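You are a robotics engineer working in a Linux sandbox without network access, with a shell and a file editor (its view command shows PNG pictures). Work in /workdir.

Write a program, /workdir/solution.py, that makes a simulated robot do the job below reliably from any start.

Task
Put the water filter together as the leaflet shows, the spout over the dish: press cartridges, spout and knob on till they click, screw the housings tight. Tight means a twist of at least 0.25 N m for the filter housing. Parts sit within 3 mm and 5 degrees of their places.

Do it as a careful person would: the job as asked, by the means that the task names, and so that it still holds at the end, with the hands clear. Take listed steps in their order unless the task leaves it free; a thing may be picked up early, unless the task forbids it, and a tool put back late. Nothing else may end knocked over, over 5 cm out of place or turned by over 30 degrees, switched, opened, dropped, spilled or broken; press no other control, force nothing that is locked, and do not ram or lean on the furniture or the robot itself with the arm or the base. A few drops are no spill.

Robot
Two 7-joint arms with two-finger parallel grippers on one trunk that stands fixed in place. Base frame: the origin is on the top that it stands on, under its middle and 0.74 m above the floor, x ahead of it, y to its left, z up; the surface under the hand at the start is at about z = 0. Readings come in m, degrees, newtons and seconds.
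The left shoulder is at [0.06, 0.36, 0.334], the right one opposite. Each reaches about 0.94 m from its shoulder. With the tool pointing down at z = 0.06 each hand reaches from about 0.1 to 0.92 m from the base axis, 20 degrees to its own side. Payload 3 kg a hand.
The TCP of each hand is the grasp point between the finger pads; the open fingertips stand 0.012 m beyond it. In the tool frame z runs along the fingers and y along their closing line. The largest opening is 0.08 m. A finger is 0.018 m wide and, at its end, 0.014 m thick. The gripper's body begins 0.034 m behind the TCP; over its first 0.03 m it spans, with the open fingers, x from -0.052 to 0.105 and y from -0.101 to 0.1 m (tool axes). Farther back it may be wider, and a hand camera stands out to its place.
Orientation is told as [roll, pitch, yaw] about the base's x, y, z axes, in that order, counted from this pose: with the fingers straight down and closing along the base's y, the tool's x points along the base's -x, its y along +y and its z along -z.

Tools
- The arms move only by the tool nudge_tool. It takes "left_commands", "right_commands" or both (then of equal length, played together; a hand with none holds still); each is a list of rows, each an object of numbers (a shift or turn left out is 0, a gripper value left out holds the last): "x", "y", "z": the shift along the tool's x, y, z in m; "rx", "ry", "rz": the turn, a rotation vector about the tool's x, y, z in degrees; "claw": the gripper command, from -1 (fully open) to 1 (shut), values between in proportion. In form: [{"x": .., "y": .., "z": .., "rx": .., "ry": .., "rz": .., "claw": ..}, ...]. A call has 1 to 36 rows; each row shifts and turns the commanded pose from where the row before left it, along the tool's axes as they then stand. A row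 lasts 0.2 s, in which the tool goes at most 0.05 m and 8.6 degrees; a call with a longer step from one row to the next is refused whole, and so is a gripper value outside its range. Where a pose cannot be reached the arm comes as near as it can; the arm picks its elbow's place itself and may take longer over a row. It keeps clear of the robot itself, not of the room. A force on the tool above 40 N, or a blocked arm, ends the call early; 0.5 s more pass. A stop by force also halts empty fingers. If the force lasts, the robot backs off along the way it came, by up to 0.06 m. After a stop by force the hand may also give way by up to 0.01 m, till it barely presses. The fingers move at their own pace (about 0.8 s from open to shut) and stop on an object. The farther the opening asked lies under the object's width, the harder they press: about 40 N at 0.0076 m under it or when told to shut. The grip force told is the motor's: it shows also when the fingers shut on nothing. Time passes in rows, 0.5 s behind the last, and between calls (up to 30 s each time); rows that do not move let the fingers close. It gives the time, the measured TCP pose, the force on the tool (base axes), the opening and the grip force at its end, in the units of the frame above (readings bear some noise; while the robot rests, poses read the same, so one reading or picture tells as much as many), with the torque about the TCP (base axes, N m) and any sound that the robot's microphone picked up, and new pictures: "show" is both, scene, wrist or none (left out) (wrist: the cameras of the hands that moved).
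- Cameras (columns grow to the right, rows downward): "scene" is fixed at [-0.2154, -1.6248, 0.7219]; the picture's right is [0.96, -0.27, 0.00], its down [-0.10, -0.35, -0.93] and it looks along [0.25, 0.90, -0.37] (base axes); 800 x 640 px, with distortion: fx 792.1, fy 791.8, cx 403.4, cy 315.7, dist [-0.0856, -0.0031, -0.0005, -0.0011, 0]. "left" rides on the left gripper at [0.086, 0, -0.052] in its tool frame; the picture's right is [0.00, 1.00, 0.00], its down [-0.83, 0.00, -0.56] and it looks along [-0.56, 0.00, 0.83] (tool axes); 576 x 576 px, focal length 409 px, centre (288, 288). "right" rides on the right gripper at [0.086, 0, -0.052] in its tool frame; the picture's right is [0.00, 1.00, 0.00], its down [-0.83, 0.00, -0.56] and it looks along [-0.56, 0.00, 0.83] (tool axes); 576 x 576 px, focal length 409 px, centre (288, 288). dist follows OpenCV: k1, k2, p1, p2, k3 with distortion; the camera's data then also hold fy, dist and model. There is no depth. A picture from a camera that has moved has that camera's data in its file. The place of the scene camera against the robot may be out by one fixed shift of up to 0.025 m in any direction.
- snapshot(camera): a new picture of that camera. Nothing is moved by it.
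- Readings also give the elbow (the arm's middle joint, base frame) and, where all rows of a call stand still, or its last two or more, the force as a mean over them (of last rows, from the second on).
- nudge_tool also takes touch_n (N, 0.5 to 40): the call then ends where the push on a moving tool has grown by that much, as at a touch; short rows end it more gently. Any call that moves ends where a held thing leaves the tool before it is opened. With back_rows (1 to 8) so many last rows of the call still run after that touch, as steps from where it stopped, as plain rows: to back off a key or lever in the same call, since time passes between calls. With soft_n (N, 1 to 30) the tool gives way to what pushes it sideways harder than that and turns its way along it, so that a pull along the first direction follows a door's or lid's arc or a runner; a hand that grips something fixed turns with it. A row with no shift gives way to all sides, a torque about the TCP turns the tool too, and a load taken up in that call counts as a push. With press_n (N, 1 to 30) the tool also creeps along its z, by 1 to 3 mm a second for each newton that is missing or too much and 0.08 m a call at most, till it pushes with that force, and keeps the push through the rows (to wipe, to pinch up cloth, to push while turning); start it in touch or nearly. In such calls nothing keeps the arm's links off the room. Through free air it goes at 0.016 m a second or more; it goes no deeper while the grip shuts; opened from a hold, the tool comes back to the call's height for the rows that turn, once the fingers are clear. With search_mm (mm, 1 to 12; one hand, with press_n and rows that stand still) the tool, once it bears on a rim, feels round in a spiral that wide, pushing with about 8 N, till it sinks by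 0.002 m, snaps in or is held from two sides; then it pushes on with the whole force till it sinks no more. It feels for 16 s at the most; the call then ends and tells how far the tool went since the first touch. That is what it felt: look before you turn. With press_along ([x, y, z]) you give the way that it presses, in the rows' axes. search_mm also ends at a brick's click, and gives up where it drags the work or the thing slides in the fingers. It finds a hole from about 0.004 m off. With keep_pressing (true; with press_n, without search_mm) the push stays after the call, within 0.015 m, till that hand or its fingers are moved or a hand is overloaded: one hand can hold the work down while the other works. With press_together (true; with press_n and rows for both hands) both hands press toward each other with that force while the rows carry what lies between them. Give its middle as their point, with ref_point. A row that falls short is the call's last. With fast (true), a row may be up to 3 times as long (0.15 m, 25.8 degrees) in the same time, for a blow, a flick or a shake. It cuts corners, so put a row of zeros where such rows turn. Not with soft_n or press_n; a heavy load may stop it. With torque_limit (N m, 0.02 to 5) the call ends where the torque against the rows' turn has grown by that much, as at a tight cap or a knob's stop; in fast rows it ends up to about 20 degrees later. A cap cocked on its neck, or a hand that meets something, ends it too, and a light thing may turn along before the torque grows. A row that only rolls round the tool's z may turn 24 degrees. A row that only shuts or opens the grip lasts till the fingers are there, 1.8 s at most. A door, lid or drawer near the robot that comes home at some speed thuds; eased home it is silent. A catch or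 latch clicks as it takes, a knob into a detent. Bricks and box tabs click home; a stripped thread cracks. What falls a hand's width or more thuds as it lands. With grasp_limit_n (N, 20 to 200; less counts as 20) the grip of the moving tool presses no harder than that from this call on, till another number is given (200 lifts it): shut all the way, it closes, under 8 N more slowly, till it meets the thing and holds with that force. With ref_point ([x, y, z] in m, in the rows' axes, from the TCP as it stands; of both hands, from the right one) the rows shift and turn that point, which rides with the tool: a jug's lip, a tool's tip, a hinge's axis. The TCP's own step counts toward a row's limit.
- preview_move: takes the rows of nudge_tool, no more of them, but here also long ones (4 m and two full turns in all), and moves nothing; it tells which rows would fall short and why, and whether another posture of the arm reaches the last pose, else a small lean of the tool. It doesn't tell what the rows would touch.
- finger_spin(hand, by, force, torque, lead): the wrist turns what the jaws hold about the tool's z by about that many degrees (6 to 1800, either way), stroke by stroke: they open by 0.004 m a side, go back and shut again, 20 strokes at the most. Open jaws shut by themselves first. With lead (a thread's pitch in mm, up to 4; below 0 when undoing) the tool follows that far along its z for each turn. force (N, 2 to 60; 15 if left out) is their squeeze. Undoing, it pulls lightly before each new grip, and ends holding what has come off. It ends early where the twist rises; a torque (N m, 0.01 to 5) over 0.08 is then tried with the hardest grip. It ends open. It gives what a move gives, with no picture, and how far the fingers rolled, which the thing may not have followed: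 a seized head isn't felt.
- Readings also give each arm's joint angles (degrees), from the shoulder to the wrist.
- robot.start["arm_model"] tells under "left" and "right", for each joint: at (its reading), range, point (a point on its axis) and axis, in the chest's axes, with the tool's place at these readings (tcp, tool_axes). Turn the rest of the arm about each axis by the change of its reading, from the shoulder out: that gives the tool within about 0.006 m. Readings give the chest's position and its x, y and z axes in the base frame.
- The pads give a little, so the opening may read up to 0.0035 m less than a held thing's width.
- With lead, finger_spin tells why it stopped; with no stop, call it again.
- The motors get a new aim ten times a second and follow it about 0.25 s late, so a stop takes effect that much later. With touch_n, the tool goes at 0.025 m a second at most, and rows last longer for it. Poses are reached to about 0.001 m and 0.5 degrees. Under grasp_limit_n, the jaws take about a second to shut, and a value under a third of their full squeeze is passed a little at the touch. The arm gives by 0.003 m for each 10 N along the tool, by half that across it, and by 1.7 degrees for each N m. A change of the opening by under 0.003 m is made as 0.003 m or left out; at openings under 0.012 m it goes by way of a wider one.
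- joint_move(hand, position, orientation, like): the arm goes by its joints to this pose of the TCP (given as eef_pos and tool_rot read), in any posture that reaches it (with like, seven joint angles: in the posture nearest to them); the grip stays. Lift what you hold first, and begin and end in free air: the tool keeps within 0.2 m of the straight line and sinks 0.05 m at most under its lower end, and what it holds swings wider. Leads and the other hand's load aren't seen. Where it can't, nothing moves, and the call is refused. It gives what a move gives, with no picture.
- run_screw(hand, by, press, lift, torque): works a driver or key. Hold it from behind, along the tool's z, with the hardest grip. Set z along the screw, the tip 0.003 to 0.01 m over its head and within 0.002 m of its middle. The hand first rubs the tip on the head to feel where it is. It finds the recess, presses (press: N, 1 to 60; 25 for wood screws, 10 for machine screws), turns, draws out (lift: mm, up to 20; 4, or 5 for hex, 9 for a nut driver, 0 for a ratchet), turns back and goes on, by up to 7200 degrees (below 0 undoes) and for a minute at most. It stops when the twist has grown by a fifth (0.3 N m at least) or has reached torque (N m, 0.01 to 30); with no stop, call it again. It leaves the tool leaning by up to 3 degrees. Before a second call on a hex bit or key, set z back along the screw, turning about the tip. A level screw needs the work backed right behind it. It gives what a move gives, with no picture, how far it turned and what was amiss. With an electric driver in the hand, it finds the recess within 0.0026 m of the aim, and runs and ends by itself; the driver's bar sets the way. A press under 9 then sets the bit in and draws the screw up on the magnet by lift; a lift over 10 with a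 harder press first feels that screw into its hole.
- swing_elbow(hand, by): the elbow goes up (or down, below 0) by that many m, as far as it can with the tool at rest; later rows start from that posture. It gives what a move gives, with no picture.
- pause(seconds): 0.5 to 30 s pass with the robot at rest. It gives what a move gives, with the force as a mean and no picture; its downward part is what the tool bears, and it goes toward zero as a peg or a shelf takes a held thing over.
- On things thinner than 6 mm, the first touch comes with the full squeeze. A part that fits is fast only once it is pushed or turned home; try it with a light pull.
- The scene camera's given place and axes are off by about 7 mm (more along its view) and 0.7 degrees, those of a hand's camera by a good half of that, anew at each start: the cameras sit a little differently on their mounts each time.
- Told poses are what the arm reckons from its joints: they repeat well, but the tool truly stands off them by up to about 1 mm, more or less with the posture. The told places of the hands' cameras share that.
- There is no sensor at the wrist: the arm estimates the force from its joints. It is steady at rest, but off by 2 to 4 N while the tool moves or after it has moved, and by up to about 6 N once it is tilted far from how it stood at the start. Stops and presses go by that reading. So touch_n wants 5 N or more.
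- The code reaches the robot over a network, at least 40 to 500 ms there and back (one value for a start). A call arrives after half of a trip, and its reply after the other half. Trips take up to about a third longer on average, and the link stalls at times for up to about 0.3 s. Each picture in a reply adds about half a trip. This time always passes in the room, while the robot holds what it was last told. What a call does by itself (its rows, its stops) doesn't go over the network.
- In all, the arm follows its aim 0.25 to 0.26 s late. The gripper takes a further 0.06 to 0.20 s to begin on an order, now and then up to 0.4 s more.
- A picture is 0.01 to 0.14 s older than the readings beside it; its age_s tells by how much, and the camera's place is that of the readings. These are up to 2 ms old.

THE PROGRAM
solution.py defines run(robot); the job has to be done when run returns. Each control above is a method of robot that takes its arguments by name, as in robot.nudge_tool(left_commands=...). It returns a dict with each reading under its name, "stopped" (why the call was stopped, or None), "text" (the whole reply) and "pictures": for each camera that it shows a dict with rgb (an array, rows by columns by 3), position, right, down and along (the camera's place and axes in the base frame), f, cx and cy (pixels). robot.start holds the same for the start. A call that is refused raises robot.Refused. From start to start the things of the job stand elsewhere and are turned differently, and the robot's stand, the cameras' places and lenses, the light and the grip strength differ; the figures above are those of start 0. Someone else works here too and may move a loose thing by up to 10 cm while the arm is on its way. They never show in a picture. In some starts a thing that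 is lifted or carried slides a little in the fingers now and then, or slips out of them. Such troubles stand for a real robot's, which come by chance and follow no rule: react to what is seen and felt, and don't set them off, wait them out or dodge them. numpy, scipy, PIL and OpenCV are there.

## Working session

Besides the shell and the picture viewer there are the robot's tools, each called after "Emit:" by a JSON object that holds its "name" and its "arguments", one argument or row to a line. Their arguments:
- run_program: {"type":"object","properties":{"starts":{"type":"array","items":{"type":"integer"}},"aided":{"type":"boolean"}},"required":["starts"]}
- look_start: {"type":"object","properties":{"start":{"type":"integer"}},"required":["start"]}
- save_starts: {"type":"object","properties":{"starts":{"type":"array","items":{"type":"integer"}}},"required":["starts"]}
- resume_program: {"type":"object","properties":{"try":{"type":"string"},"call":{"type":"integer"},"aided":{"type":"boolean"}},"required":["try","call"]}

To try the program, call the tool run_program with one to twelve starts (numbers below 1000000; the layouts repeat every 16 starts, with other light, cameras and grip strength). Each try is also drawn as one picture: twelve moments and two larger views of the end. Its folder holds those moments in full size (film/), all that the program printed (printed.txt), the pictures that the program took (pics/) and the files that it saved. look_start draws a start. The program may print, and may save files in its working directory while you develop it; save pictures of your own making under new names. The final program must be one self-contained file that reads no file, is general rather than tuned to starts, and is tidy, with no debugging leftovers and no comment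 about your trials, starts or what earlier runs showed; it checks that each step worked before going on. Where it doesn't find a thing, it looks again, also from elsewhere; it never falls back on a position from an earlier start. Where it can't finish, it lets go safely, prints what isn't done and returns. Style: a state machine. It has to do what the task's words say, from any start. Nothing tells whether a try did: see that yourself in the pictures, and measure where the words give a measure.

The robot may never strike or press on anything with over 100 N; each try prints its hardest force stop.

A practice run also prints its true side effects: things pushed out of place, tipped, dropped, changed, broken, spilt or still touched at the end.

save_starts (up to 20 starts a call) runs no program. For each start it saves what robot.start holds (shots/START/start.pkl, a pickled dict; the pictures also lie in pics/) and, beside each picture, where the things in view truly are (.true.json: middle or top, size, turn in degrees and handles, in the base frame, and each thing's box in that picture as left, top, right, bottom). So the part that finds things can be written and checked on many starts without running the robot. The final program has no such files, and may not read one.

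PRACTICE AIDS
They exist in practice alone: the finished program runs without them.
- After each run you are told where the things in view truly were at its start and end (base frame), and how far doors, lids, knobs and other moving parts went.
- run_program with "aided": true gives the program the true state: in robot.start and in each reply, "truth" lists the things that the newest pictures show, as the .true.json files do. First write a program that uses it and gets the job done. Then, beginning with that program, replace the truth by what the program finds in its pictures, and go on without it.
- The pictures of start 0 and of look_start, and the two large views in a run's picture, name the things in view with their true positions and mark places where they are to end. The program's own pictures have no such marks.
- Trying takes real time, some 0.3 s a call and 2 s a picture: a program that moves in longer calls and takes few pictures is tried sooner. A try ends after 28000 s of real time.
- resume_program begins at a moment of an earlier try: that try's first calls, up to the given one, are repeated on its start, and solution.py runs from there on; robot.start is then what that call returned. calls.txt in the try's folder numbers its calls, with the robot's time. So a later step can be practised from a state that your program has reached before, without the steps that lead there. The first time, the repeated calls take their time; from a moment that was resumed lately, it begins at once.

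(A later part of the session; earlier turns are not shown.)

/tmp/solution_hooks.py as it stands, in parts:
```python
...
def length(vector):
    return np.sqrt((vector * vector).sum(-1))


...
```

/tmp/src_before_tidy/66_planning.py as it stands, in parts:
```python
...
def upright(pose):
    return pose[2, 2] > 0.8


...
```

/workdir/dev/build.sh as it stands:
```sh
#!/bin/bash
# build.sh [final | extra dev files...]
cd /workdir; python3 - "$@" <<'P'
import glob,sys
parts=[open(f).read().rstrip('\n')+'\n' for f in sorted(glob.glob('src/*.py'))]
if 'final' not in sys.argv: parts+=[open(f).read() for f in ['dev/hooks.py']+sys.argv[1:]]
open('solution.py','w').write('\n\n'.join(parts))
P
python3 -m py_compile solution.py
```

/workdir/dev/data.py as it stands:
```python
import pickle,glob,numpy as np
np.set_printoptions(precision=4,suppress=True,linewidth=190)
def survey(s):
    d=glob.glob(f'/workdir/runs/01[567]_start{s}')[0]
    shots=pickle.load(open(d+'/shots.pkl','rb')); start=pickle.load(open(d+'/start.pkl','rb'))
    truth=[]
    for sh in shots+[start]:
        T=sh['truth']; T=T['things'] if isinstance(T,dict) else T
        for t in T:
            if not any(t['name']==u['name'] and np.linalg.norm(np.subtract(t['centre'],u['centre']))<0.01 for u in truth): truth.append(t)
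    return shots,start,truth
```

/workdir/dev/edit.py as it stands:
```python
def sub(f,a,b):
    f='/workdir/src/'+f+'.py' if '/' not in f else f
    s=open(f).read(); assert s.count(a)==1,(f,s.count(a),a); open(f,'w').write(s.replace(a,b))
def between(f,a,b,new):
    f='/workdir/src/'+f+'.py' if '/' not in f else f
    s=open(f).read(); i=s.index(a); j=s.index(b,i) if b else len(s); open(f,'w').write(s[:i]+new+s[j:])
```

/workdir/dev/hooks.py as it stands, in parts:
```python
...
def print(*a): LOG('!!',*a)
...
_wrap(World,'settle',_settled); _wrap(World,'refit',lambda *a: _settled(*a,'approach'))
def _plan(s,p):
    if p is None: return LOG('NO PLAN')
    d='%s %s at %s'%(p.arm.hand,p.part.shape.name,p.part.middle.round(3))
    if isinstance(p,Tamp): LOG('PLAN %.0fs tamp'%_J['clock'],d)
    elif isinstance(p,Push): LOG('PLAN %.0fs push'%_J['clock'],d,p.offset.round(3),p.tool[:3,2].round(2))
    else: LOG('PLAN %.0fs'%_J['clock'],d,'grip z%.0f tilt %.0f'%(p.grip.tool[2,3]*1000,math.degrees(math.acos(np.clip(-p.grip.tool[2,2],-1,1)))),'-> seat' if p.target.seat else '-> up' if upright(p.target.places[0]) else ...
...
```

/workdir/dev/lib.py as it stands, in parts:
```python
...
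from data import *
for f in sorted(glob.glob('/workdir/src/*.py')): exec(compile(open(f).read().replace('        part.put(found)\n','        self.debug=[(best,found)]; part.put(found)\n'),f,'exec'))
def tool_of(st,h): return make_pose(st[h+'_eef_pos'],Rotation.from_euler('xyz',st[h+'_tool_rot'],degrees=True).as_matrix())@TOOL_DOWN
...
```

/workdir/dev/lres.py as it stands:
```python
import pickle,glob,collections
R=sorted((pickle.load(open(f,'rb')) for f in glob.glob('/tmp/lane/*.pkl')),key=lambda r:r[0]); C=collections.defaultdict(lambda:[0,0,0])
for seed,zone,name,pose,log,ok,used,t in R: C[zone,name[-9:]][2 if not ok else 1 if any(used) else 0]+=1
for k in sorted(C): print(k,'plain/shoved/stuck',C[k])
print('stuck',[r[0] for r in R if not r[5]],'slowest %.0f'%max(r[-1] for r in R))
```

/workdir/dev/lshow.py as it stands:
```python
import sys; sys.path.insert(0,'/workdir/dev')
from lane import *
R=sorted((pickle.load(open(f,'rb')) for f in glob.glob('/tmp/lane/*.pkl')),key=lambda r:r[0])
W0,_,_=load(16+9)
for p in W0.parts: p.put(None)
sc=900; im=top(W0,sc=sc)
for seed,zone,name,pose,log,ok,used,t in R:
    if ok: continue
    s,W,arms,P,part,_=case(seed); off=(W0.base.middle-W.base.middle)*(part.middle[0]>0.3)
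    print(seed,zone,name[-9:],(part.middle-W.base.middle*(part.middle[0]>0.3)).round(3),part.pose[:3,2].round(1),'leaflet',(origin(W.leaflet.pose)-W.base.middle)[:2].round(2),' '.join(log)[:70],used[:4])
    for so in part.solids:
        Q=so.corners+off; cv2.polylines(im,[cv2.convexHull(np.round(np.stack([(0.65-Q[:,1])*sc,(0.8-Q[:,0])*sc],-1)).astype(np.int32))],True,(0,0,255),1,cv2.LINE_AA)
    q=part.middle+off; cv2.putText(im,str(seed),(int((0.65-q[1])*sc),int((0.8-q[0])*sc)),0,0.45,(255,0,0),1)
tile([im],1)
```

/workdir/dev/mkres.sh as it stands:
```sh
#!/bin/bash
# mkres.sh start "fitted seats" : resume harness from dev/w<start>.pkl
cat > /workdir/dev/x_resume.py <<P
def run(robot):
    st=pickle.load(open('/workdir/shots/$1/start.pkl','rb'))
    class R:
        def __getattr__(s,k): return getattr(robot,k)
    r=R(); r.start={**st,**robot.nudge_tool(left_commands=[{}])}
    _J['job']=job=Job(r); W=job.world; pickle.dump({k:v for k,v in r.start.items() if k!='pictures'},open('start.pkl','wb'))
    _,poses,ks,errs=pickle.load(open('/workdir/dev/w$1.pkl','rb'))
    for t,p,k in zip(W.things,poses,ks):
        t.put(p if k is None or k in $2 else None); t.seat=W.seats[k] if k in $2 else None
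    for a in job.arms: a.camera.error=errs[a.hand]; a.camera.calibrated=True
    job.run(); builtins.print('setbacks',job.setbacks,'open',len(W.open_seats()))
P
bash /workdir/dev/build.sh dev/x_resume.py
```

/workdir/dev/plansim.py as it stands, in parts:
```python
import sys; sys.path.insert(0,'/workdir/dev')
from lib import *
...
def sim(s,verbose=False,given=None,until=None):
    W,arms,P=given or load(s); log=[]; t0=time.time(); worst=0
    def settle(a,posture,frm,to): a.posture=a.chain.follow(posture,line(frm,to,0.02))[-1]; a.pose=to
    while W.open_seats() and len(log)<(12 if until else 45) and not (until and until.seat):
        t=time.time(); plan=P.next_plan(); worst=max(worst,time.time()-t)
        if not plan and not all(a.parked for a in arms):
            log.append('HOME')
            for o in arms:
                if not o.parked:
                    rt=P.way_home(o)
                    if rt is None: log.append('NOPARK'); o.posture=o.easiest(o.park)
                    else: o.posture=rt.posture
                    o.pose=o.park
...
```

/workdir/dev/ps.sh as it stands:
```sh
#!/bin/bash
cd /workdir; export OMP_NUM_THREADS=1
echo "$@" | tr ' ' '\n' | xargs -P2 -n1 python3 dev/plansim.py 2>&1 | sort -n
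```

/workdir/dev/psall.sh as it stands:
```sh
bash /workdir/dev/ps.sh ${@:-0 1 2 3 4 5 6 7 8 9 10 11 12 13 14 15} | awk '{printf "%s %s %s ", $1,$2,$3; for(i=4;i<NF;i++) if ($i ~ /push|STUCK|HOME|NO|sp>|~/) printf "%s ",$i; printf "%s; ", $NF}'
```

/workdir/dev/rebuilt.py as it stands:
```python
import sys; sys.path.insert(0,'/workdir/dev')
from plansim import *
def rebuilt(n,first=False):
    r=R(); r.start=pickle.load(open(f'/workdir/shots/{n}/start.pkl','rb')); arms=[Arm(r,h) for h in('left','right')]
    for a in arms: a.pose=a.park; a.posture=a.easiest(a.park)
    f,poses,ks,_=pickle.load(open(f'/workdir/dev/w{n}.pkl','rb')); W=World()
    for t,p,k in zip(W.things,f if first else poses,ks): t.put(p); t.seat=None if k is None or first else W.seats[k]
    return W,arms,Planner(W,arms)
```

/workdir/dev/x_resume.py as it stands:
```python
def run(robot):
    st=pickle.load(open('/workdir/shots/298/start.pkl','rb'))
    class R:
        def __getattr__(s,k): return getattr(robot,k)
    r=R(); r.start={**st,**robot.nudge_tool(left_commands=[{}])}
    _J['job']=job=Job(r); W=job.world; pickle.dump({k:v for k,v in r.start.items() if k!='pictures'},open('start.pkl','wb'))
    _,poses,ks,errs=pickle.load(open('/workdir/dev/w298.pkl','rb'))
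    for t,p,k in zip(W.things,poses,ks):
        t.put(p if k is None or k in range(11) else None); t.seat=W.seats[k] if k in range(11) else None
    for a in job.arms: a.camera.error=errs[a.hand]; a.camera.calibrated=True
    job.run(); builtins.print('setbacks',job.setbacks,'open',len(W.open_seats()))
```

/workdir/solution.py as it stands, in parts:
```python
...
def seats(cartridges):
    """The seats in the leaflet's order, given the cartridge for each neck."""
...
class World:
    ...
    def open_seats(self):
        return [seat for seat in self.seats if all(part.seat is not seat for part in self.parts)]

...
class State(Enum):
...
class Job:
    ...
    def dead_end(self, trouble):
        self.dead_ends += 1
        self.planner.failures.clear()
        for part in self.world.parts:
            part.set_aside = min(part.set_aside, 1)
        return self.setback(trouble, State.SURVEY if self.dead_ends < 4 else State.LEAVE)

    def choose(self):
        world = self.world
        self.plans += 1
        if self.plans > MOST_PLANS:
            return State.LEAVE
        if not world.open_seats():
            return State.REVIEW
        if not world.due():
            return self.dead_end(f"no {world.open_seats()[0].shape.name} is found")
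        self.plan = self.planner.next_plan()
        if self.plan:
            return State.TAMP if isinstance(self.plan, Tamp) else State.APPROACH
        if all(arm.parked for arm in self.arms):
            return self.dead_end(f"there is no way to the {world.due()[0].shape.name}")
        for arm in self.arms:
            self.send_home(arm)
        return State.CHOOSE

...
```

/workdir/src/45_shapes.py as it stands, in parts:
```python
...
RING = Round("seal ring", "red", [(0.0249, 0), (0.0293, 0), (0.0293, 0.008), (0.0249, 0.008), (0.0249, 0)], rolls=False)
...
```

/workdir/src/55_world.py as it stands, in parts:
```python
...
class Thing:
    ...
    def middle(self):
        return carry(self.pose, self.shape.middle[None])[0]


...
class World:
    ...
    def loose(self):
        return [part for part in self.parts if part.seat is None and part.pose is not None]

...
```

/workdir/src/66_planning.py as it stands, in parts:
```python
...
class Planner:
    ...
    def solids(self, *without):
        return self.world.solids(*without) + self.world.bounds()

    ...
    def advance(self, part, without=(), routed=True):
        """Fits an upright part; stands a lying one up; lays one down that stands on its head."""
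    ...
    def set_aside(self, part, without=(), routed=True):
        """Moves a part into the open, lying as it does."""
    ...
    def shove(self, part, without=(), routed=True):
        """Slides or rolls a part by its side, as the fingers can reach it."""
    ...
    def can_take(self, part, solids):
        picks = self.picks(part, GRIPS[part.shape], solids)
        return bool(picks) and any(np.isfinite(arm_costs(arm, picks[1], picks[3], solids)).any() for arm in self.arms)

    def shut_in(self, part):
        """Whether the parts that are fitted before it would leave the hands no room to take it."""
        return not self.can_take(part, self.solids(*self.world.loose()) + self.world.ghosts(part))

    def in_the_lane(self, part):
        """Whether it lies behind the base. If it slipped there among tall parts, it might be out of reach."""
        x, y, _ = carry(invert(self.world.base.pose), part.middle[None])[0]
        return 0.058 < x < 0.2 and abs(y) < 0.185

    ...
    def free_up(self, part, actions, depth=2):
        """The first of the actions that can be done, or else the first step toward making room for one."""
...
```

```bash
cd /workdir && cut -c1-170 runs/069_start298/log.txt | head -50; bash dev/mkres.sh 296 "range(3)"
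```

```text
SURVEY
   orient knob 0.51
SURVEYED ['white', 'black', 'green'] missing [] base (410.3 30.6 -0.0) ['(-0.3 0.6 -6.8)', '(1.2 3.7 -2.9)']
PLAN 1897s push right knob at [0.543 0.068 0.015] [0.    0.166 0.   ] [-0.24  0.1  -0.97]
   width 0.0000
   v19 appro d(-0.7 -0.5 -0.0) turn 1 sup 1.00 truth-fit (-0.4 -0.5 0.5)
   orient knob 0.00
   feel off (1.2 -99.7 6.5)
LOOK_AGAIN
   orient knob 0.00
PLAN 1966s push left knob at [0.539 0.116 0.014] [0.    0.106 0.   ] [ 0.18  0.18 -0.97]
   width 0.0000
   v24 appro d(0.0 -0.2 -0.0) turn 1 sup 0.94 truth-fit (-0.2 -0.6 -0.5)
   orient knob 0.00
   feel off (-2.2 -83.3 4.4)
LOOK_AGAIN
PLAN 2048s push left knob at [0.54  0.126 0.015] [0.    0.106 0.   ] [ 0.24  0.1  -0.97]
   width 0.0000
   v29 appro d(-0.1 -0.2 -0.0) turn 0 sup 0.96 truth-fit (-0.1 -0.6 -0.5)
   orient knob 0.00
   feel off (-0.7 -0.4 -0.4)
LOOK_AGAIN
PLAN 2101s left knob at [0.518 0.218 0.014] grip z13 tilt 70 -> up
   v34 appro d(0.1 0.1 -0.0) turn 0 sup 1.00 truth-fit (-1.2 -0.2 -0.5)
   width 0.0277
   v35 fit knob d(-1.0 -0.0 -0.8) rot[0 1 0] sup 0.59 truth-fit (-0.8 0.3 -0.8)
   stopped: stopped in row 6 (left hand): the held thing left the tool; the commanded pose is now the measured one
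   feel off (0.2 0.3 19.5)
!! Setback: the place isn't free
   (v36 in set_down)
RECOVER
   feel off (-0.2 0.2 0.3)
LOOK_AGAIN
PLAN 2169s left knob at [0.532 0.299 0.013] grip z19 tilt 10 -> seat
   hop err 0.0
   hop err 1.0
   v41 appro d(-0.6 -0.3 -0.0) turn 0 sup 0.96 truth-fit (-0.4 0.1 0.0)
   width 0.0281
   v42 fit knob d(-0.4 -0.0 -0.4) rot[0 0 0] sup 0.74 truth-fit (-0.1 -0.7 -0.1)
   feel off (-0.4 0.4 3.6)
   press 15  h 1.4 
   heard: snap
   press 22  h 0.3 
   v43 seatfit check knob d(-0.1 0.0 0.5) turn 0.3 s 0.79
   v44 seatfit review knob d(0.1 -0.1 -0.5) turn 0.1 s 0.77
   v44 seatfit review dish d(0.4 0.1 -0.0) turn 1.8 s 0.84
   v44 seatfit review spout d(0.1 0.1 -0.9) turn 1.2 s 0.60
LEAVE
```

Emit:
{"name": "resume_program", "arguments": {
  "try": "067_start296",
  "call": 174,
  "aided": true
}}

```text
start 296: the program ran to its end; ended at 1771 s after 574 calls; force stops 1, the hardest at 40 N; side effects: none; picture: runs/070_start296/film.png
truly, at the start (base frame, m): seal ring middle [0.5, -0.196, 0.004], turned 17.0 degrees; seal ring middle [0.232, -0.12, 0.004], turned 38.0 degrees; seal ring middle [0.204, -0.015, 0.004], turned 6.0 degrees; sediment cartridge middle [0.494, -0.039, 0.017], turned 100.0 degrees; filter housing middle [0.272, 0.125, 0.028], turned 32.0 degrees; carbon cartridge middle [0.484, 0.073, 0.017], turned 11.0 degrees; filter housing middle [0.439, 0.143, 0.028], turned 10.0 degrees; filter housing middle [0.409, 0.256, 0.028], turned -81.0 degrees; spout middle [0.392, -0.521, 0.009], turned -150.0 degrees; tap knob middle [0.318, 0.003, 0.013], turned -37.0 degrees; leaflet middle [0.666, -0.103, 0.133], turned -89.0 degrees; spout rest middle [0.324, -0.426, 0.014], turned -114.0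 degrees
truly, at the end (base frame, m): seal ring middle [0.418, -0.151, 0.034], turned 19.0 degrees; seal ring middle [0.418, -0.064, 0.034], turned 42.0 degrees; seal ring middle [0.418, 0.02, 0.034], turned 2.0 degrees; drip dish middle [0.389, -0.222, 0.032], turned -140.0 degrees; filter housing middle [0.418, 0.02, 0.087], turned 167.0 degrees; filter housing middle [0.418, -0.065, 0.087], turned 164.0 degrees; mineral cartridge middle [0.418, -0.15, 0.073], turned -176.0 degrees; filter housing middle [0.418, -0.15, 0.087], turned 77.0 degrees; spout middle [0.421, -0.222, 0.105], turned -90.0 degrees; tap knob middle [0.43, -0.278, 0.043], turned 54.0 degrees
setbacks 2 open 0
```

```bash
cd /workdir; grep -nE "PLAN|!!|LOOK|SURVEY|stopped" runs/070_start296/log.txt | cut -c1-150 | head -40; sed -n 4,16p runs/070_start296/log.txt | cut -c1-150; tail -1 runs/070_start296/log.txt; tail -1 runs/069_start298/log.txt
```

```text
1:SURVEY
3:SURVEYED ['white', 'black', 'green'] missing [] base (409.8 -120.2 -0.0) ['(-5.3 2.3 -6.3)', '(0.9 3.2 2.1)']
4:PLAN 466s right white cartridge at [ 0.536 -0.194  0.018] grip z69 tilt 60 -> lie
6:   stopped: stopped in row 7 (right hand): the force on the tool passed its limit at 40 N (the readings are from after the stop); the commanded pose
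11:PLAN 540s right black cartridge at [ 0.193 -0.059  0.018] grip z69 tilt 48 -> up
17:PLAN 580s left black cartridge at [ 0.19  -0.06   0.042] grip z52 tilt 0 -> seat
27:PLAN 637s right green cartridge at [0.119 0.142 0.017] grip z55 tilt 60 -> up
30:   stopped: stopped in row 7 (right hand): the held thing left the tool; the commanded pose is now the measured one
31:!! Setback: stopped in row 7 (right hand): the held thing left the tool; the commanded pose is now the measured one
35:LOOK_AGAIN
38:PLAN 712s right white cartridge at [ 0.591 -0.54   0.017] grip z69 tilt 60 -> up
51:PLAN 766s right white cartridge at [ 0.57  -0.519  0.042] grip z52 tilt 0 -> seat
60:PLAN 809s right green cartridge at [0.149 0.111 0.017] grip z69 tilt 75 -> lie
66:PLAN 844s right green cartridge at [ 0.189 -0.061  0.017] grip z69 tilt 48 -> up
72:PLAN 878s left green cartridge at [ 0.19  -0.061  0.043] grip z52 tilt 0 -> seat
81:PLAN 931s left housing at [0.272 0.126 0.028] grip z82 tilt 48 -> up
87:PLAN 972s left housing at [0.19  0.019 0.049] grip z92 tilt 0 -> seat
92:   stopped: the twist at the wrist rose to the torque asked for
95:PLAN 1082s right housing at [0.439 0.142 0.028] grip z90 tilt 40 -> up
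104:PLAN 1142s right housing at [0.249 0.099 0.049] grip z92 tilt 0 -> seat
109:   stopped: the twist at the wrist rose to the torque asked for
112:PLAN 1239s left housing at [0.41  0.255 0.028] grip z82 tilt 48 -> up
118:PLAN 1289s left housing at [0.409 0.24  0.049] grip z92 tilt 0 -> seat
121:   stopped: stopped in row 6 (left hand): the held thing left the tool; the commanded pose is now the measured one
123:!! Setback: stopped in row 6 (left hand): the held thing left the tool; the commanded pose is now the measured one
127:LOOK_AGAIN
128:PLAN 1342s left housing at [0.461 0.236 0.028] grip z82 tilt 48 -> up
134:PLAN 1393s right housing at [0.45  0.22  0.049] grip z92 tilt 0 -> seat
139:   stopped: the twist at the wrist rose to the torque asked for
142:PLAN 1516s right dish at [ 0.109 -0.246  0.01 ] grip z27 tilt 58 -> up
148:PLAN 1548s right dish at [ 0.192 -0.056  0.01 ] grip z24 tilt 20 -> seat
155:PLAN 1583s right spout at [ 0.392 -0.521  0.008] grip z72 tilt 90 -> up
161:PLAN 1624s right spout at [ 0.441 -0.543  0.075] grip z125 tilt 0 -> seat
173:PLAN 1673s right knob at [0.318 0.003 0.013] grip z19 tilt 10 -> seat
PLAN 466s right white cartridge at [ 0.536 -0.194  0.018] grip z69 tilt 60 -> lie
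   v19 appro d(0.2 -0.4 -0.0) turn 0 sup 1.00 truth-fit (-0.1 0.4 -0.6)
   stopped: stopped in row 7 (right hand): the force on the tool passed its limit at 40 N (the readings are from after the stop); the commanded pose i
   width 0.0324
   v20 fit white d(-0.6 0.4 1.6) rot[0 0 0] sup 0.97 truth-fit (0.4 0.4 0.4)
   feel off (0.0 0.4 5.8)
   v21 check d(0.5 0.1 -0.0) turn 0 sup 1.00 truth-fit (0.5 0.1 -0.1)
PLAN 540s right black cartridge at [ 0.193 -0.059  0.018] grip z69 tilt 48 -> up
   v22 appro d(-0.7 -0.3 -0.7) turn 0 sup 0.90 truth-fit (0.7 0.1 -0.1)
   width 0.0332
   v23 fit black d(-1.4 -0.2 1.0) rot[ 0 -1 -1] sup 0.88 truth-fit (0.8 0.3 0.1)
   feel off (-0.1 0.1 6.0)
   v24 check d(-0.2 0.3 -0.0) turn 0 sup 0.88 truth-fit (1.2 -0.1 0.5)
LEAVE
LEAVE
```

```bash
cd /workdir; bash dev/mkres.sh 296 "(0,1,2,4,5)"; cat >> solution.py <<'E'
_ch=Job.choose
Job.choose=lambda s: State.LEAVE if s.world.seats[3] not in s.world.open_seats() else _ch(s)
E
(bash dev/psall.sh > /tmp/psall.txt 2>&1 &) ; sleep 1; tail -3 runs/067_start296/calls.txt
```

```text
403 899.7 s snapshot
404 930.0 s preview_move
405 937.9 s nudge_tool
```

Emit:
{"name": "resume_program", "arguments": {
  "try": "067_start296",
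  "call": 402,
  "aided": true
}}

```text
start 296: the program ran to its end; ended at 1217 s after 140 calls; force stops 0; side effects: none; picture: runs/071_start296/film.png
truly, at the start (base frame, m): seal ring middle [0.5, -0.196, 0.004], turned 17.0 degrees; seal ring middle [0.232, -0.12, 0.004], turned 38.0 degrees; seal ring middle [0.204, -0.015, 0.004], turned 6.0 degrees; sediment cartridge middle [0.494, -0.039, 0.017], turned 100.0 degrees; filter housing middle [0.272, 0.125, 0.028], turned 32.0 degrees; carbon cartridge middle [0.484, 0.073, 0.017], turned 11.0 degrees; filter housing middle [0.439, 0.143, 0.028], turned 10.0 degrees; filter housing middle [0.409, 0.256, 0.028], turned -81.0 degrees; spout middle [0.392, -0.521, 0.009], turned -150.0 degrees; tap knob middle [0.318, 0.003, 0.013], turned -37.0 degrees; leaflet middle [0.666, -0.103, 0.133], turned -89.0 degrees; spout rest middle [0.324, -0.426, 0.014], turned -114.0 degrees
truly, at the end (base frame, m): seal ring middle [0.418, -0.151, 0.034], turned 19.0 degrees; seal ring middle [0.418, -0.064, 0.034], turned 42.0 degrees; seal ring middle [0.418, 0.02, 0.034], turned 3.0 degrees; sediment cartridge middle [0.418, 0.02, 0.073], turned -124.0 degrees; filter housing middle [0.272, 0.125, 0.028], turned 32.0 degrees; carbon cartridge middle [0.418, -0.065, 0.073], turned 26.0 degrees; filter housing middle [0.439, 0.143, 0.028], turned 10.0 degrees; mineral cartridge middle [0.419, -0.151, 0.073], turned 91.0 degrees; filter housing middle [0.409, 0.256, 0.028], turned -81.0 degrees; spout middle [0.392, -0.521, 0.009], turned -150.0 degrees; tap knob middle [0.318, 0.003, 0.013], turned -37.0 degrees
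setbacks 0 open 6
```

```bash
cd /workdir; cut -c1-150 runs/071_start296/log.txt | head -30; cat /tmp/psall.txt; pgrep -f plansim | wc -l
```

```text
SURVEY
   orient white 0.79
SURVEYED ['white', 'black', 'green'] missing [] base (409.8 -120.2 -0.0) ['(-5.3 2.3 -6.3)', '(0.9 3.2 2.1)']
PLAN 972s push right white cartridge at [ 0.536 -0.194  0.018] [-0.027 -0.016  0.   ] [ 0.13 -0.22 -0.97]
   width 0.0000
   v19 appro d(0.3 -0.2 -0.7) turn 0 sup 0.98 truth-fit (-0.2 0.1 -0.1)
   feel off (-0.7 -0.3 -0.1)
LOOK_AGAIN
PLAN 1052s left white cartridge at [ 0.507 -0.218  0.017] grip z30 tilt 75 -> lie
   v24 appro d(0.3 -0.8 0.0) turn 0 sup 0.83 truth-fit (0.6 1.0 -0.1)
   width 0.0316
   v25 fit white d(-0.4 0.2 -0.9) rot[ 0 -2  0] sup 0.89 truth-fit (1.1 -0.3 -1.2)
   feel off (-0.4 -0.6 7.2)
   v26 check d(-0.1 -1.7 0.0) turn 0 sup 0.77 truth-fit (0.1 0.9 -0.1)
PLAN 1098s right white cartridge at [ 0.19  -0.062  0.017] grip z69 tilt 48 -> up
   v27 appro d(0.1 0.4 -0.0) turn 0 sup 1.00 truth-fit (0.0 0.5 -0.1)
   width 0.0332
   v28 fit white d(-1.9 -0.3 1.3) rot[0 2 0] sup 0.90 truth-fit (0.9 -0.2 -1.0)
   feel off (0.5 0.2 7.7)
   v29 check d(-1.4 0.4 0.0) turn 0 sup 0.83 truth-fit (1.4 -0.2 0.5)
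PLAN 1151s left white cartridge at [ 0.189 -0.06   0.043] grip z52 tilt 0 -> seat
   v30 appro d(1.2 -0.1 0.0) turn 0 sup 0.60 truth-fit (0.3 -0.1 0.5)
   width 0.0324
   v31 fit white d(0.9 0.5 -0.3) rot[0 0 0] sup 0.91 truth-fit (-0.1 0.7 -1.0)
   feel off (-0.4 0.1 13.0)
   press 15  h 4.8 
   heard: snap
   press 22  h 0.4 
   v32 seatfit check white d(1.0 -1.2 0.3) turn 1.3 s 0.83
LEAVE
0 35s/4 24 Rsp>aside Lkn!; 1 27s/3 22 Lsp>aside Lkn!; 2 30s/6 22 Lbl>push51 Lgr>push231 Rgr~| Rkn!; 3 30s/4 23 Lsp>aside Lkn!; 4 35s/4 24 Rho~>aside Lsp^>push61 Lsp>aside Lkn!; 5 27s/7 23 Rgr>push51 Lkn!; 6 24s/4 21 Lsp>aside Lkn!; 7 33s/4 23 Lkn!; 8 55s/27 23 Lwh>push271 Rkn!; 9 25s/4 22 Rsp>aside Rkn!; 10 41s/11 27 Rwh^>push51 Lkn^!; 11 88s/32 23 Lwh>push131 Lkn!; 12 23s/2 21 Rsp>aside Lkn!; 13 308s/275 24 Lwh~| Rgr^>push21 Lsp>aside Lkn!; 14 28s/4 21 Lkn!; 15 22s/2 22 Rsp>aside Rkn!; 0
```

```bash
cd /workdir && cat > /tmp/t.py <<'E'
import sys; sys.path.insert(0,'/workdir/dev')
from plansim import *
for nm in ('shove','push','shut_in'):
    def mk(nm,f):
        def g(s,part,*a,**k):
            t=time.time(); r=f(s,part,*a,**k)
            if (nm!='shut_in' or r) and len(a)<2: print('  ',nm,part.shape.name,part.middle.round(2),k,bool(r),'%.0fs'%(time.time()-t),flush=True)
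            return r
        return g
    if hasattr(Planner,nm): setattr(Planner,nm,mk(nm,getattr(Planner,nm)))
sim(16+13)
E
mkdir -p /tmp/old && sed "s#/workdir/src/\*.py#/workdir/keep/src_066/*.py#" dev/lib.py > /tmp/old/lib.py && sed "s#sys.path.insert(0,'/workdir/dev')#sys.path.insert(1,'/workdir/dev')#" dev/plansim.py > /tmp/old/plansim.py && sed "s#sys.path.insert(0,'/workdir/dev')#sys.path.insert(1,'/workdir/dev')#" /tmp/t.py > /tmp/old/t.py && sed -i "s#sys.path.insert(0,'/workdir/dev')#sys.path.insert(1,'/workdir/dev')#" /tmp/old/lib.py
(OMP_NUM_THREADS=1 timeout 400 python3 /tmp/t.py >/tmp/o1 2>&1 & OMP_NUM_THREADS=1 timeout 400 python3 /tmp/old/t.py > /tmp/o2 2>&1; wait); cat /tmp/o1; echo OLD; cat /tmp/o2
```

```text
   push white cartridge [0.57 0.47 0.04] {'farthest': 0.08} False 0s
   push white cartridge [0.57 0.47 0.04] {} False 0s
   push white cartridge [0.57 0.47 0.04] {'most_skew': 37} False 0s
   push green cartridge [0.2  0.47 0.02] {'farthest': 0.08} False 2s
   push green cartridge [0.2  0.47 0.02] {} False 2s
   push green cartridge [0.2  0.47 0.02] {'most_skew': 37} False 2s
   shove white cartridge [0.57 0.47 0.04] {} False 87s
   shove green cartridge [0.2  0.47 0.02] {} True 69s
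13 297s/264 24 Lse! Lse! Rse! Rho^>aside Lbl>aside Lbl^| Lbl! Lwh~| Rgr^>push21 Lwh! Lgr>aside Lgr^| Lgr! Lho| Lho! Lho^| Lho! Lho| Lho! Ldi^! Lsp>aside Lsp| Lsp! Lkn!
OLD
   push white cartridge [0.57 0.47 0.04] {'farthest': 0.08} False 0s
   push white cartridge [0.57 0.47 0.04] {} False 0s
   push white cartridge [0.57 0.47 0.04] {'most_skew': 37} False 0s
   push green cartridge [0.2  0.47 0.02] {'farthest': 0.08} False 2s
   push green cartridge [0.2  0.47 0.02] {} False 2s
   push green cartridge [0.2  0.47 0.02] {'most_skew': 37} False 2s
13 52s/21 24 Rse! Rse! Rse! Rho^>aside Lbl>aside Lbl^| Lbl! Lwh~| HOME Lwh! Lgr>aside Lgr^| Lgr! Lho| Lho! Lho^| Lho! Lho| Lho! Ldi^! Lsp>aside Lsp| Lsp! Lkn!
```

```bash
cd /workdir && python3 - <<'E'
import sys; sys.path.insert(0,'dev')
from edit import *
between('66_planning','    def next_plan(',None,'''    def rescue(self, part, due, clearing):
        """What must be done now so that the part can be taken when its turn comes, or None."""
        if self.shut_in(part):
            plan = self.free_up(part, clearing)
            return plan if plan or self.can_take(part, self.solids(*self.world.loose())) else self.shove(part)
        return self.set_aside(part) if part not in due and self.in_the_lane(part) else None

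    def next_plan(self):
        """Parts that would get shut in come first. Pushes that may turn or roll a part are last resorts."""
        clearing = (self.set_aside, partial(self.push, farthest=0.08), self.push, partial(self.push, most_skew=37))
        due = sorted(self.world.due(), key=lambda part: (
            not self.in_the_lane(part), not upright(part.pose), length(part.middle - self.world.base.middle)))
        plans = itertools.chain(
            (self.rescue(part, due, clearing) for part in self.world.loose() if due[0].shape is not RING),
            (self.advance(part) for part in due),
            (self.free_up(part, (self.advance, *clearing)) for part in due),
            (self.free_up(part, (self.shove,), 1) for part in due if all(arm.parked for arm in self.arms)))
        return next((plan for plan in plans if plan), None)
''')
E
sed -n '/^def beside/,/^def release_width/p;/    def push(/,/# Which of them/p' src/66_planning.py; awk 'length>120{print FILENAME": "FNR}' src/*.py; bash dev/ps.sh 0 1 2 3 4 5 6 7 8 9 10 11 12 13 14 15 | awk '{printf "%s %s %s ", $1,$2,$3; for(i=4;i<NF;i++) if ($i ~ /push|STUCK|HOME|NO|>/) printf "%s ",$i; print $NF}'
```

```text
def beside(part, way, tools):
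    """The tools with their shut fingertips just short of the part's side, low or high, and a cost for each."""
    def gaps(tools, backs):
        balls = carry_balls(moved(tools, -backs[:, None] * way), hand_balls(0))
        return clearance(part.solids, balls, 0.005).min(-1, initial=1)

    heights = np.concatenate([solid.corners[:, 2] for solid in part.solids])
    rises = np.repeat(np.minimum(np.ptp(heights) * np.array([0.2, 0.7]), [0.012, 0.022]), len(tools))
    tools = np.tile(moved(tools, part.middle - origin(backed(tools, -0.008))), (2, 1, 1))
    tools = moved(tools, (max(heights.min(), 0) + rises - tips_height(tools, 0))[:, None] * UP)
    backs = np.full(len(tools), 0.1)
    for _ in range(50):
        backs -= 0.002 * (gaps(tools, backs - 0.002) > 0.004)
    costs = np.where(gaps(tools, backs - 0.014) < -0.002, 50 * backs + 150 * rises, np.inf)
    return moved(tools, -backs[:, None] * way), costs


def release_width(grip):
    def push(self, part, without=(), routed=True, farthest=0.3, most_skew=15):
        """Slides a lying part till there is room to take it: a cylinder along its axis, the spout by its hook."""
        if part.shape.height < 0.05 or abs(part.pose[2, 2]) > 0.3 or part.set_aside > 6:
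            return None
        solids, probe = self.solids(part, *without), Thing(part.shape)
        axis = unit(part.pose[:3, 2] * [1, 1, 0])
        if part.shape is SPOUT:
            ways = [way for way in HEADINGS[::2, :3, 0] if way @ axis > -0.1]
        else:
            lines = (axis, *self.world.base.pose[:3, :2].T)
            ways = [side * way for way in lines for side in (1, -1) if abs(way @ axis) > np.cos(np.radians(most_skew))]
        for distance in np.arange(0.03, farthest, 0.02):
            for way in list(ways):
                probe.put(slid(part, distance * way))
                if not self.slides_to(probe, way, 0.015, solids):
                    ways = [other for other in ways if other is not way]
                elif self.can_take(probe, solids):
                    aim, more = (in_the_hook, 0.025) if part.shape is SPOUT else (behind, 0.015)
                    plan = self.pushing(part, aim, way, distance + more, solids)
                    if plan:
                        return plan
                    ways = [other for other in ways if other is not way]
        return None

    def shove(self, part, without=(), routed=True):
        """Slides or rolls a part by its side, as the fingers can reach it."""
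        if part.set_aside > 8:
            return None
        solids = self.solids(part, *without)
        strokes = [stroke for way in HEADINGS[:, :3, 0] for stroke in self.strokes(part, way, solids)]
        strokes.sort(key=lambda stroke: stroke[0])
        plans = (self.pushing(part, beside, way, distance, solids) for _, way, distance in strokes)
        return next((plan for plan in plans if plan), None)

    def strokes(self, part, way, solids):
        """Yields the cost, way and length of useful shoves.

        The best ends well inside of where the part can be taken. Worse are: just
        at such a place, part of the way there, and merely farther from what is tall.
        """
        tall = [solid for solid in solids if solid.high[2] > 0.06]
        probe, was_free = Thing(part.shape), False
        for distance in np.arange(0.015, 0.3, 0.015):
            probe.put(moved(part.pose, distance * way))
            if not self.slides_to(probe, way, 0, solids):
                return
            before, after = (clearance(tall, balls_at(*thing.middle[:2], 0.08, 0), 0.3)[0] for thing in (part, probe))
            free, cost = self.can_take(probe, solids), distance + (before - after) / 2
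            if free and was_free:
                yield from ((cost, way, distance - 0.005), (cost + 0.4, way, min(distance, 0.04)))
                return
            if free:
                yield cost + 0.3, way, distance
            elif distance < 0.07 and after > before + 0.005:
                yield 1 + before - after, way, distance
            was_free = free

    def slides_to(self, probe, way, more, solids):
        """Whether a pushed part has room where the probe is and so much farther, and isn't going out of reach."""
        ends = moved(np.stack([probe.pose, slid(probe, more * way) if more else probe.pose]), 0.004 * UP)
        aside = probe.middle[1] - self.world.base.middle[1]
        return (clearance(solids, carry_balls(ends, probe.shape.balls)).min() > -0.004
                and (probe.middle[0] > 0.08 or way[0] > 0) and (abs(aside) < 0.52 or aside * way[1] < 0))

    def pushing(self, part, aim, way, distance, solids):
        """The best way to slide the part so far, with the fingers set where aim puts them."""
        lean, azimuth, roll = grid((0, 15, 30, 42, 52, 60), np.arange(0, 360, 22.5), np.arange(0, 360, 22.5))
        tools = turn(2, np.degrees(math.atan2(way[1], way[0])) + azimuth) @ turn(1, lean) @ turn(2, roll) @ TOOL_DOWN
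        tools = tools[(lean > 0) | (azimuth == 0)]
        tools, costs = aim(part, way, tools)
        along = [lambda tools, share=share: moved(tools, share * distance * way) for share in np.linspace(0.1, 1, 10)]
        costs += (tightness(hand_balls(0), tools, solids + part.solids, from_above(APPROACH))
                  + tightness(hand_balls(0), tools, solids, along) / 3 + 3 * (1 + tools[:, 2, 2]))
        for arm, tool, route in self.ways_to(self.arms, tools, costs, APPROACH, 0, solids + part.solids):
            stroke = line(tool, moved(tool, distance * way))
            _, blocked = follow_clear(arm, route.posture, stroke[None], PALM, solids, 0)
            if not blocked[0]:
                return Push(arm, part, tool, (distance + 0.006) * way, route)
        return None

    # Which of them comes next.
0 33s/4 24 Rse>aside Rsp>aside Rbl>aside Lwh>aside Rgr>aside Lho>aside Lkn!
1 25s/3 22 Lgr>aside Lbl>aside Lsp>aside Lkn!
2 30s/6 22 Lho>aside Lbl>push51 Lgr>push231 Rkn!
3 30s/4 23 Lbl>aside Lwh>aside Lho>aside Lsp>aside Lkn!
4 35s/4 24 Lho>aside Rwh>aside Rho~>aside Lsp^>push61 Lsp>aside Lkn!
5 28s/7 23 Rkn>aside Lho>aside Rgr>push51 Lgr>aside Lkn!
6 24s/4 21 Lsp>aside Rho>aside Lkn!
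7 32s/4 23 Lwh>aside Rgr^>aside Lho>aside Lho>aside Lkn!
8 54s/27 23 Lbl>aside Lwh>push271 Rwh>aside Ldi^>aside Rkn!
9 25s/4 22 Rsp>aside Rho>aside Lgr>aside Rkn!
10 40s/11 27 Lkn>aside Rho>aside Rwh^>push51 Rdi>aside Lgr>aside Lwh>aside Lho>aside Rho>aside Lkn^!
11 86s/31 23 Lkn>aside Lgr>aside Lho>aside Lwh>push131 Lwh>aside Lkn!
12 23s/2 21 Rsp>aside Lgr>aside Rho^>aside Lkn!
13 52s/21 24 Rho^>aside Lbl>aside HOME Lgr>aside Lsp>aside Lkn!
14 27s/4 21 Rgr>aside Lho>aside Lkn!
15 20s/2 22 Rsp>aside Rkn>aside Lwh>aside Rkn!
```

```bash
cd /workdir && python3 - <<'E'
import sys; sys.path.insert(0,'dev')
from edit import *
between('66_planning','    def next_plan(',None,'''    def next_plan(self, last_resort=False):
        """Parts that would get shut in come first. Pushes that may turn or roll a part come last."""
        clearing = (self.set_aside, partial(self.push, farthest=0.08), self.push, partial(self.push, most_skew=37))
        due = sorted(self.world.due(), key=lambda part: (
            not self.in_the_lane(part), not upright(part.pose), length(part.middle - self.world.base.middle)))
        plans = itertools.chain(
            (self.rescue(part, due, clearing) for part in self.world.loose() if due[0].shape is not RING),
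            (self.advance(part) for part in due),
            (self.free_up(part, (self.advance, *clearing)) for part in due),
            (self.free_up(part, (self.shove,), 1) for part in due if last_resort))
        return next((plan for plan in plans if plan), None)
''')
sub('70_job','''        self.plan = self.planner.next_plan()
''','''        parked = all(arm.parked for arm in self.arms)
        self.plan = self.planner.next_plan(last_resort=parked and self.dead_ends > 0)
''')
sub('70_job','''        if all(arm.parked for arm in self.arms):
            return self.dead_end(f"there is no way''','''        if parked:
            return self.dead_end(f"there is no way''')
sub('66_planning','''        """Slides or rolls a part by its side, as the fingers can reach it."""''','''        """Slides or rolls any part, in any way that the fingers have room for."""''')
sub('/workdir/dev/hooks.py','def _plan(s,p):','def _plan(s,p,**k):')
sub('/workdir/dev/plansim.py','plan=P.next_plan();','plan=P.next_plan(all(a.parked for a in arms));')
E
bash dev/build.sh final; python3 -m pyflakes solution.py 2>/dev/null | head; awk 'length>120' solution.py | wc -l; rm -rf keep/src_072; cp -r src keep/src_072; cp solution.py keep/solution_072.py; cat > /tmp/t.py <<'E'
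import sys; sys.path.insert(0,'/workdir/dev')
from rebuilt import *
n=int(sys.argv[1]); W,arms,P=rebuilt(n,True); sim(n+16,given=(W,arms,P))
E
(OMP_NUM_THREADS=1 timeout 400 python3 /tmp/t.py 296 >/tmp/o1 2>&1 & OMP_NUM_THREADS=1 timeout 400 python3 /tmp/t.py 298 > /tmp/o2 2>&1; wait); cat /tmp/o1 /tmp/o2
```

```text
0
296 56s/28 23 Rse! Lse! Lse! Lbl>aside Lwh>push271 Rbl| Lbl! Rgr| Lgr! Rwh>aside Rwh| Rwh! Lho| Lho! Rho| Rho! Lho| Lho! Ldi>aside Ldi! Rsp| Rsp! Rkn!
298 43s/11 27 Rse! Rse! Lse! Lkn>aside Rho>aside Rwh^>push51 Rdi>aside Rbl~| Lbl! Lgr>aside Lgr| Lgr! Lwh>aside Lwh| Lwh! Rho| Rho! Lho>aside Lho| Lho! Rho~>aside Lho| Lho! Rdi! Rsp| Lsp^! Lkn!
```

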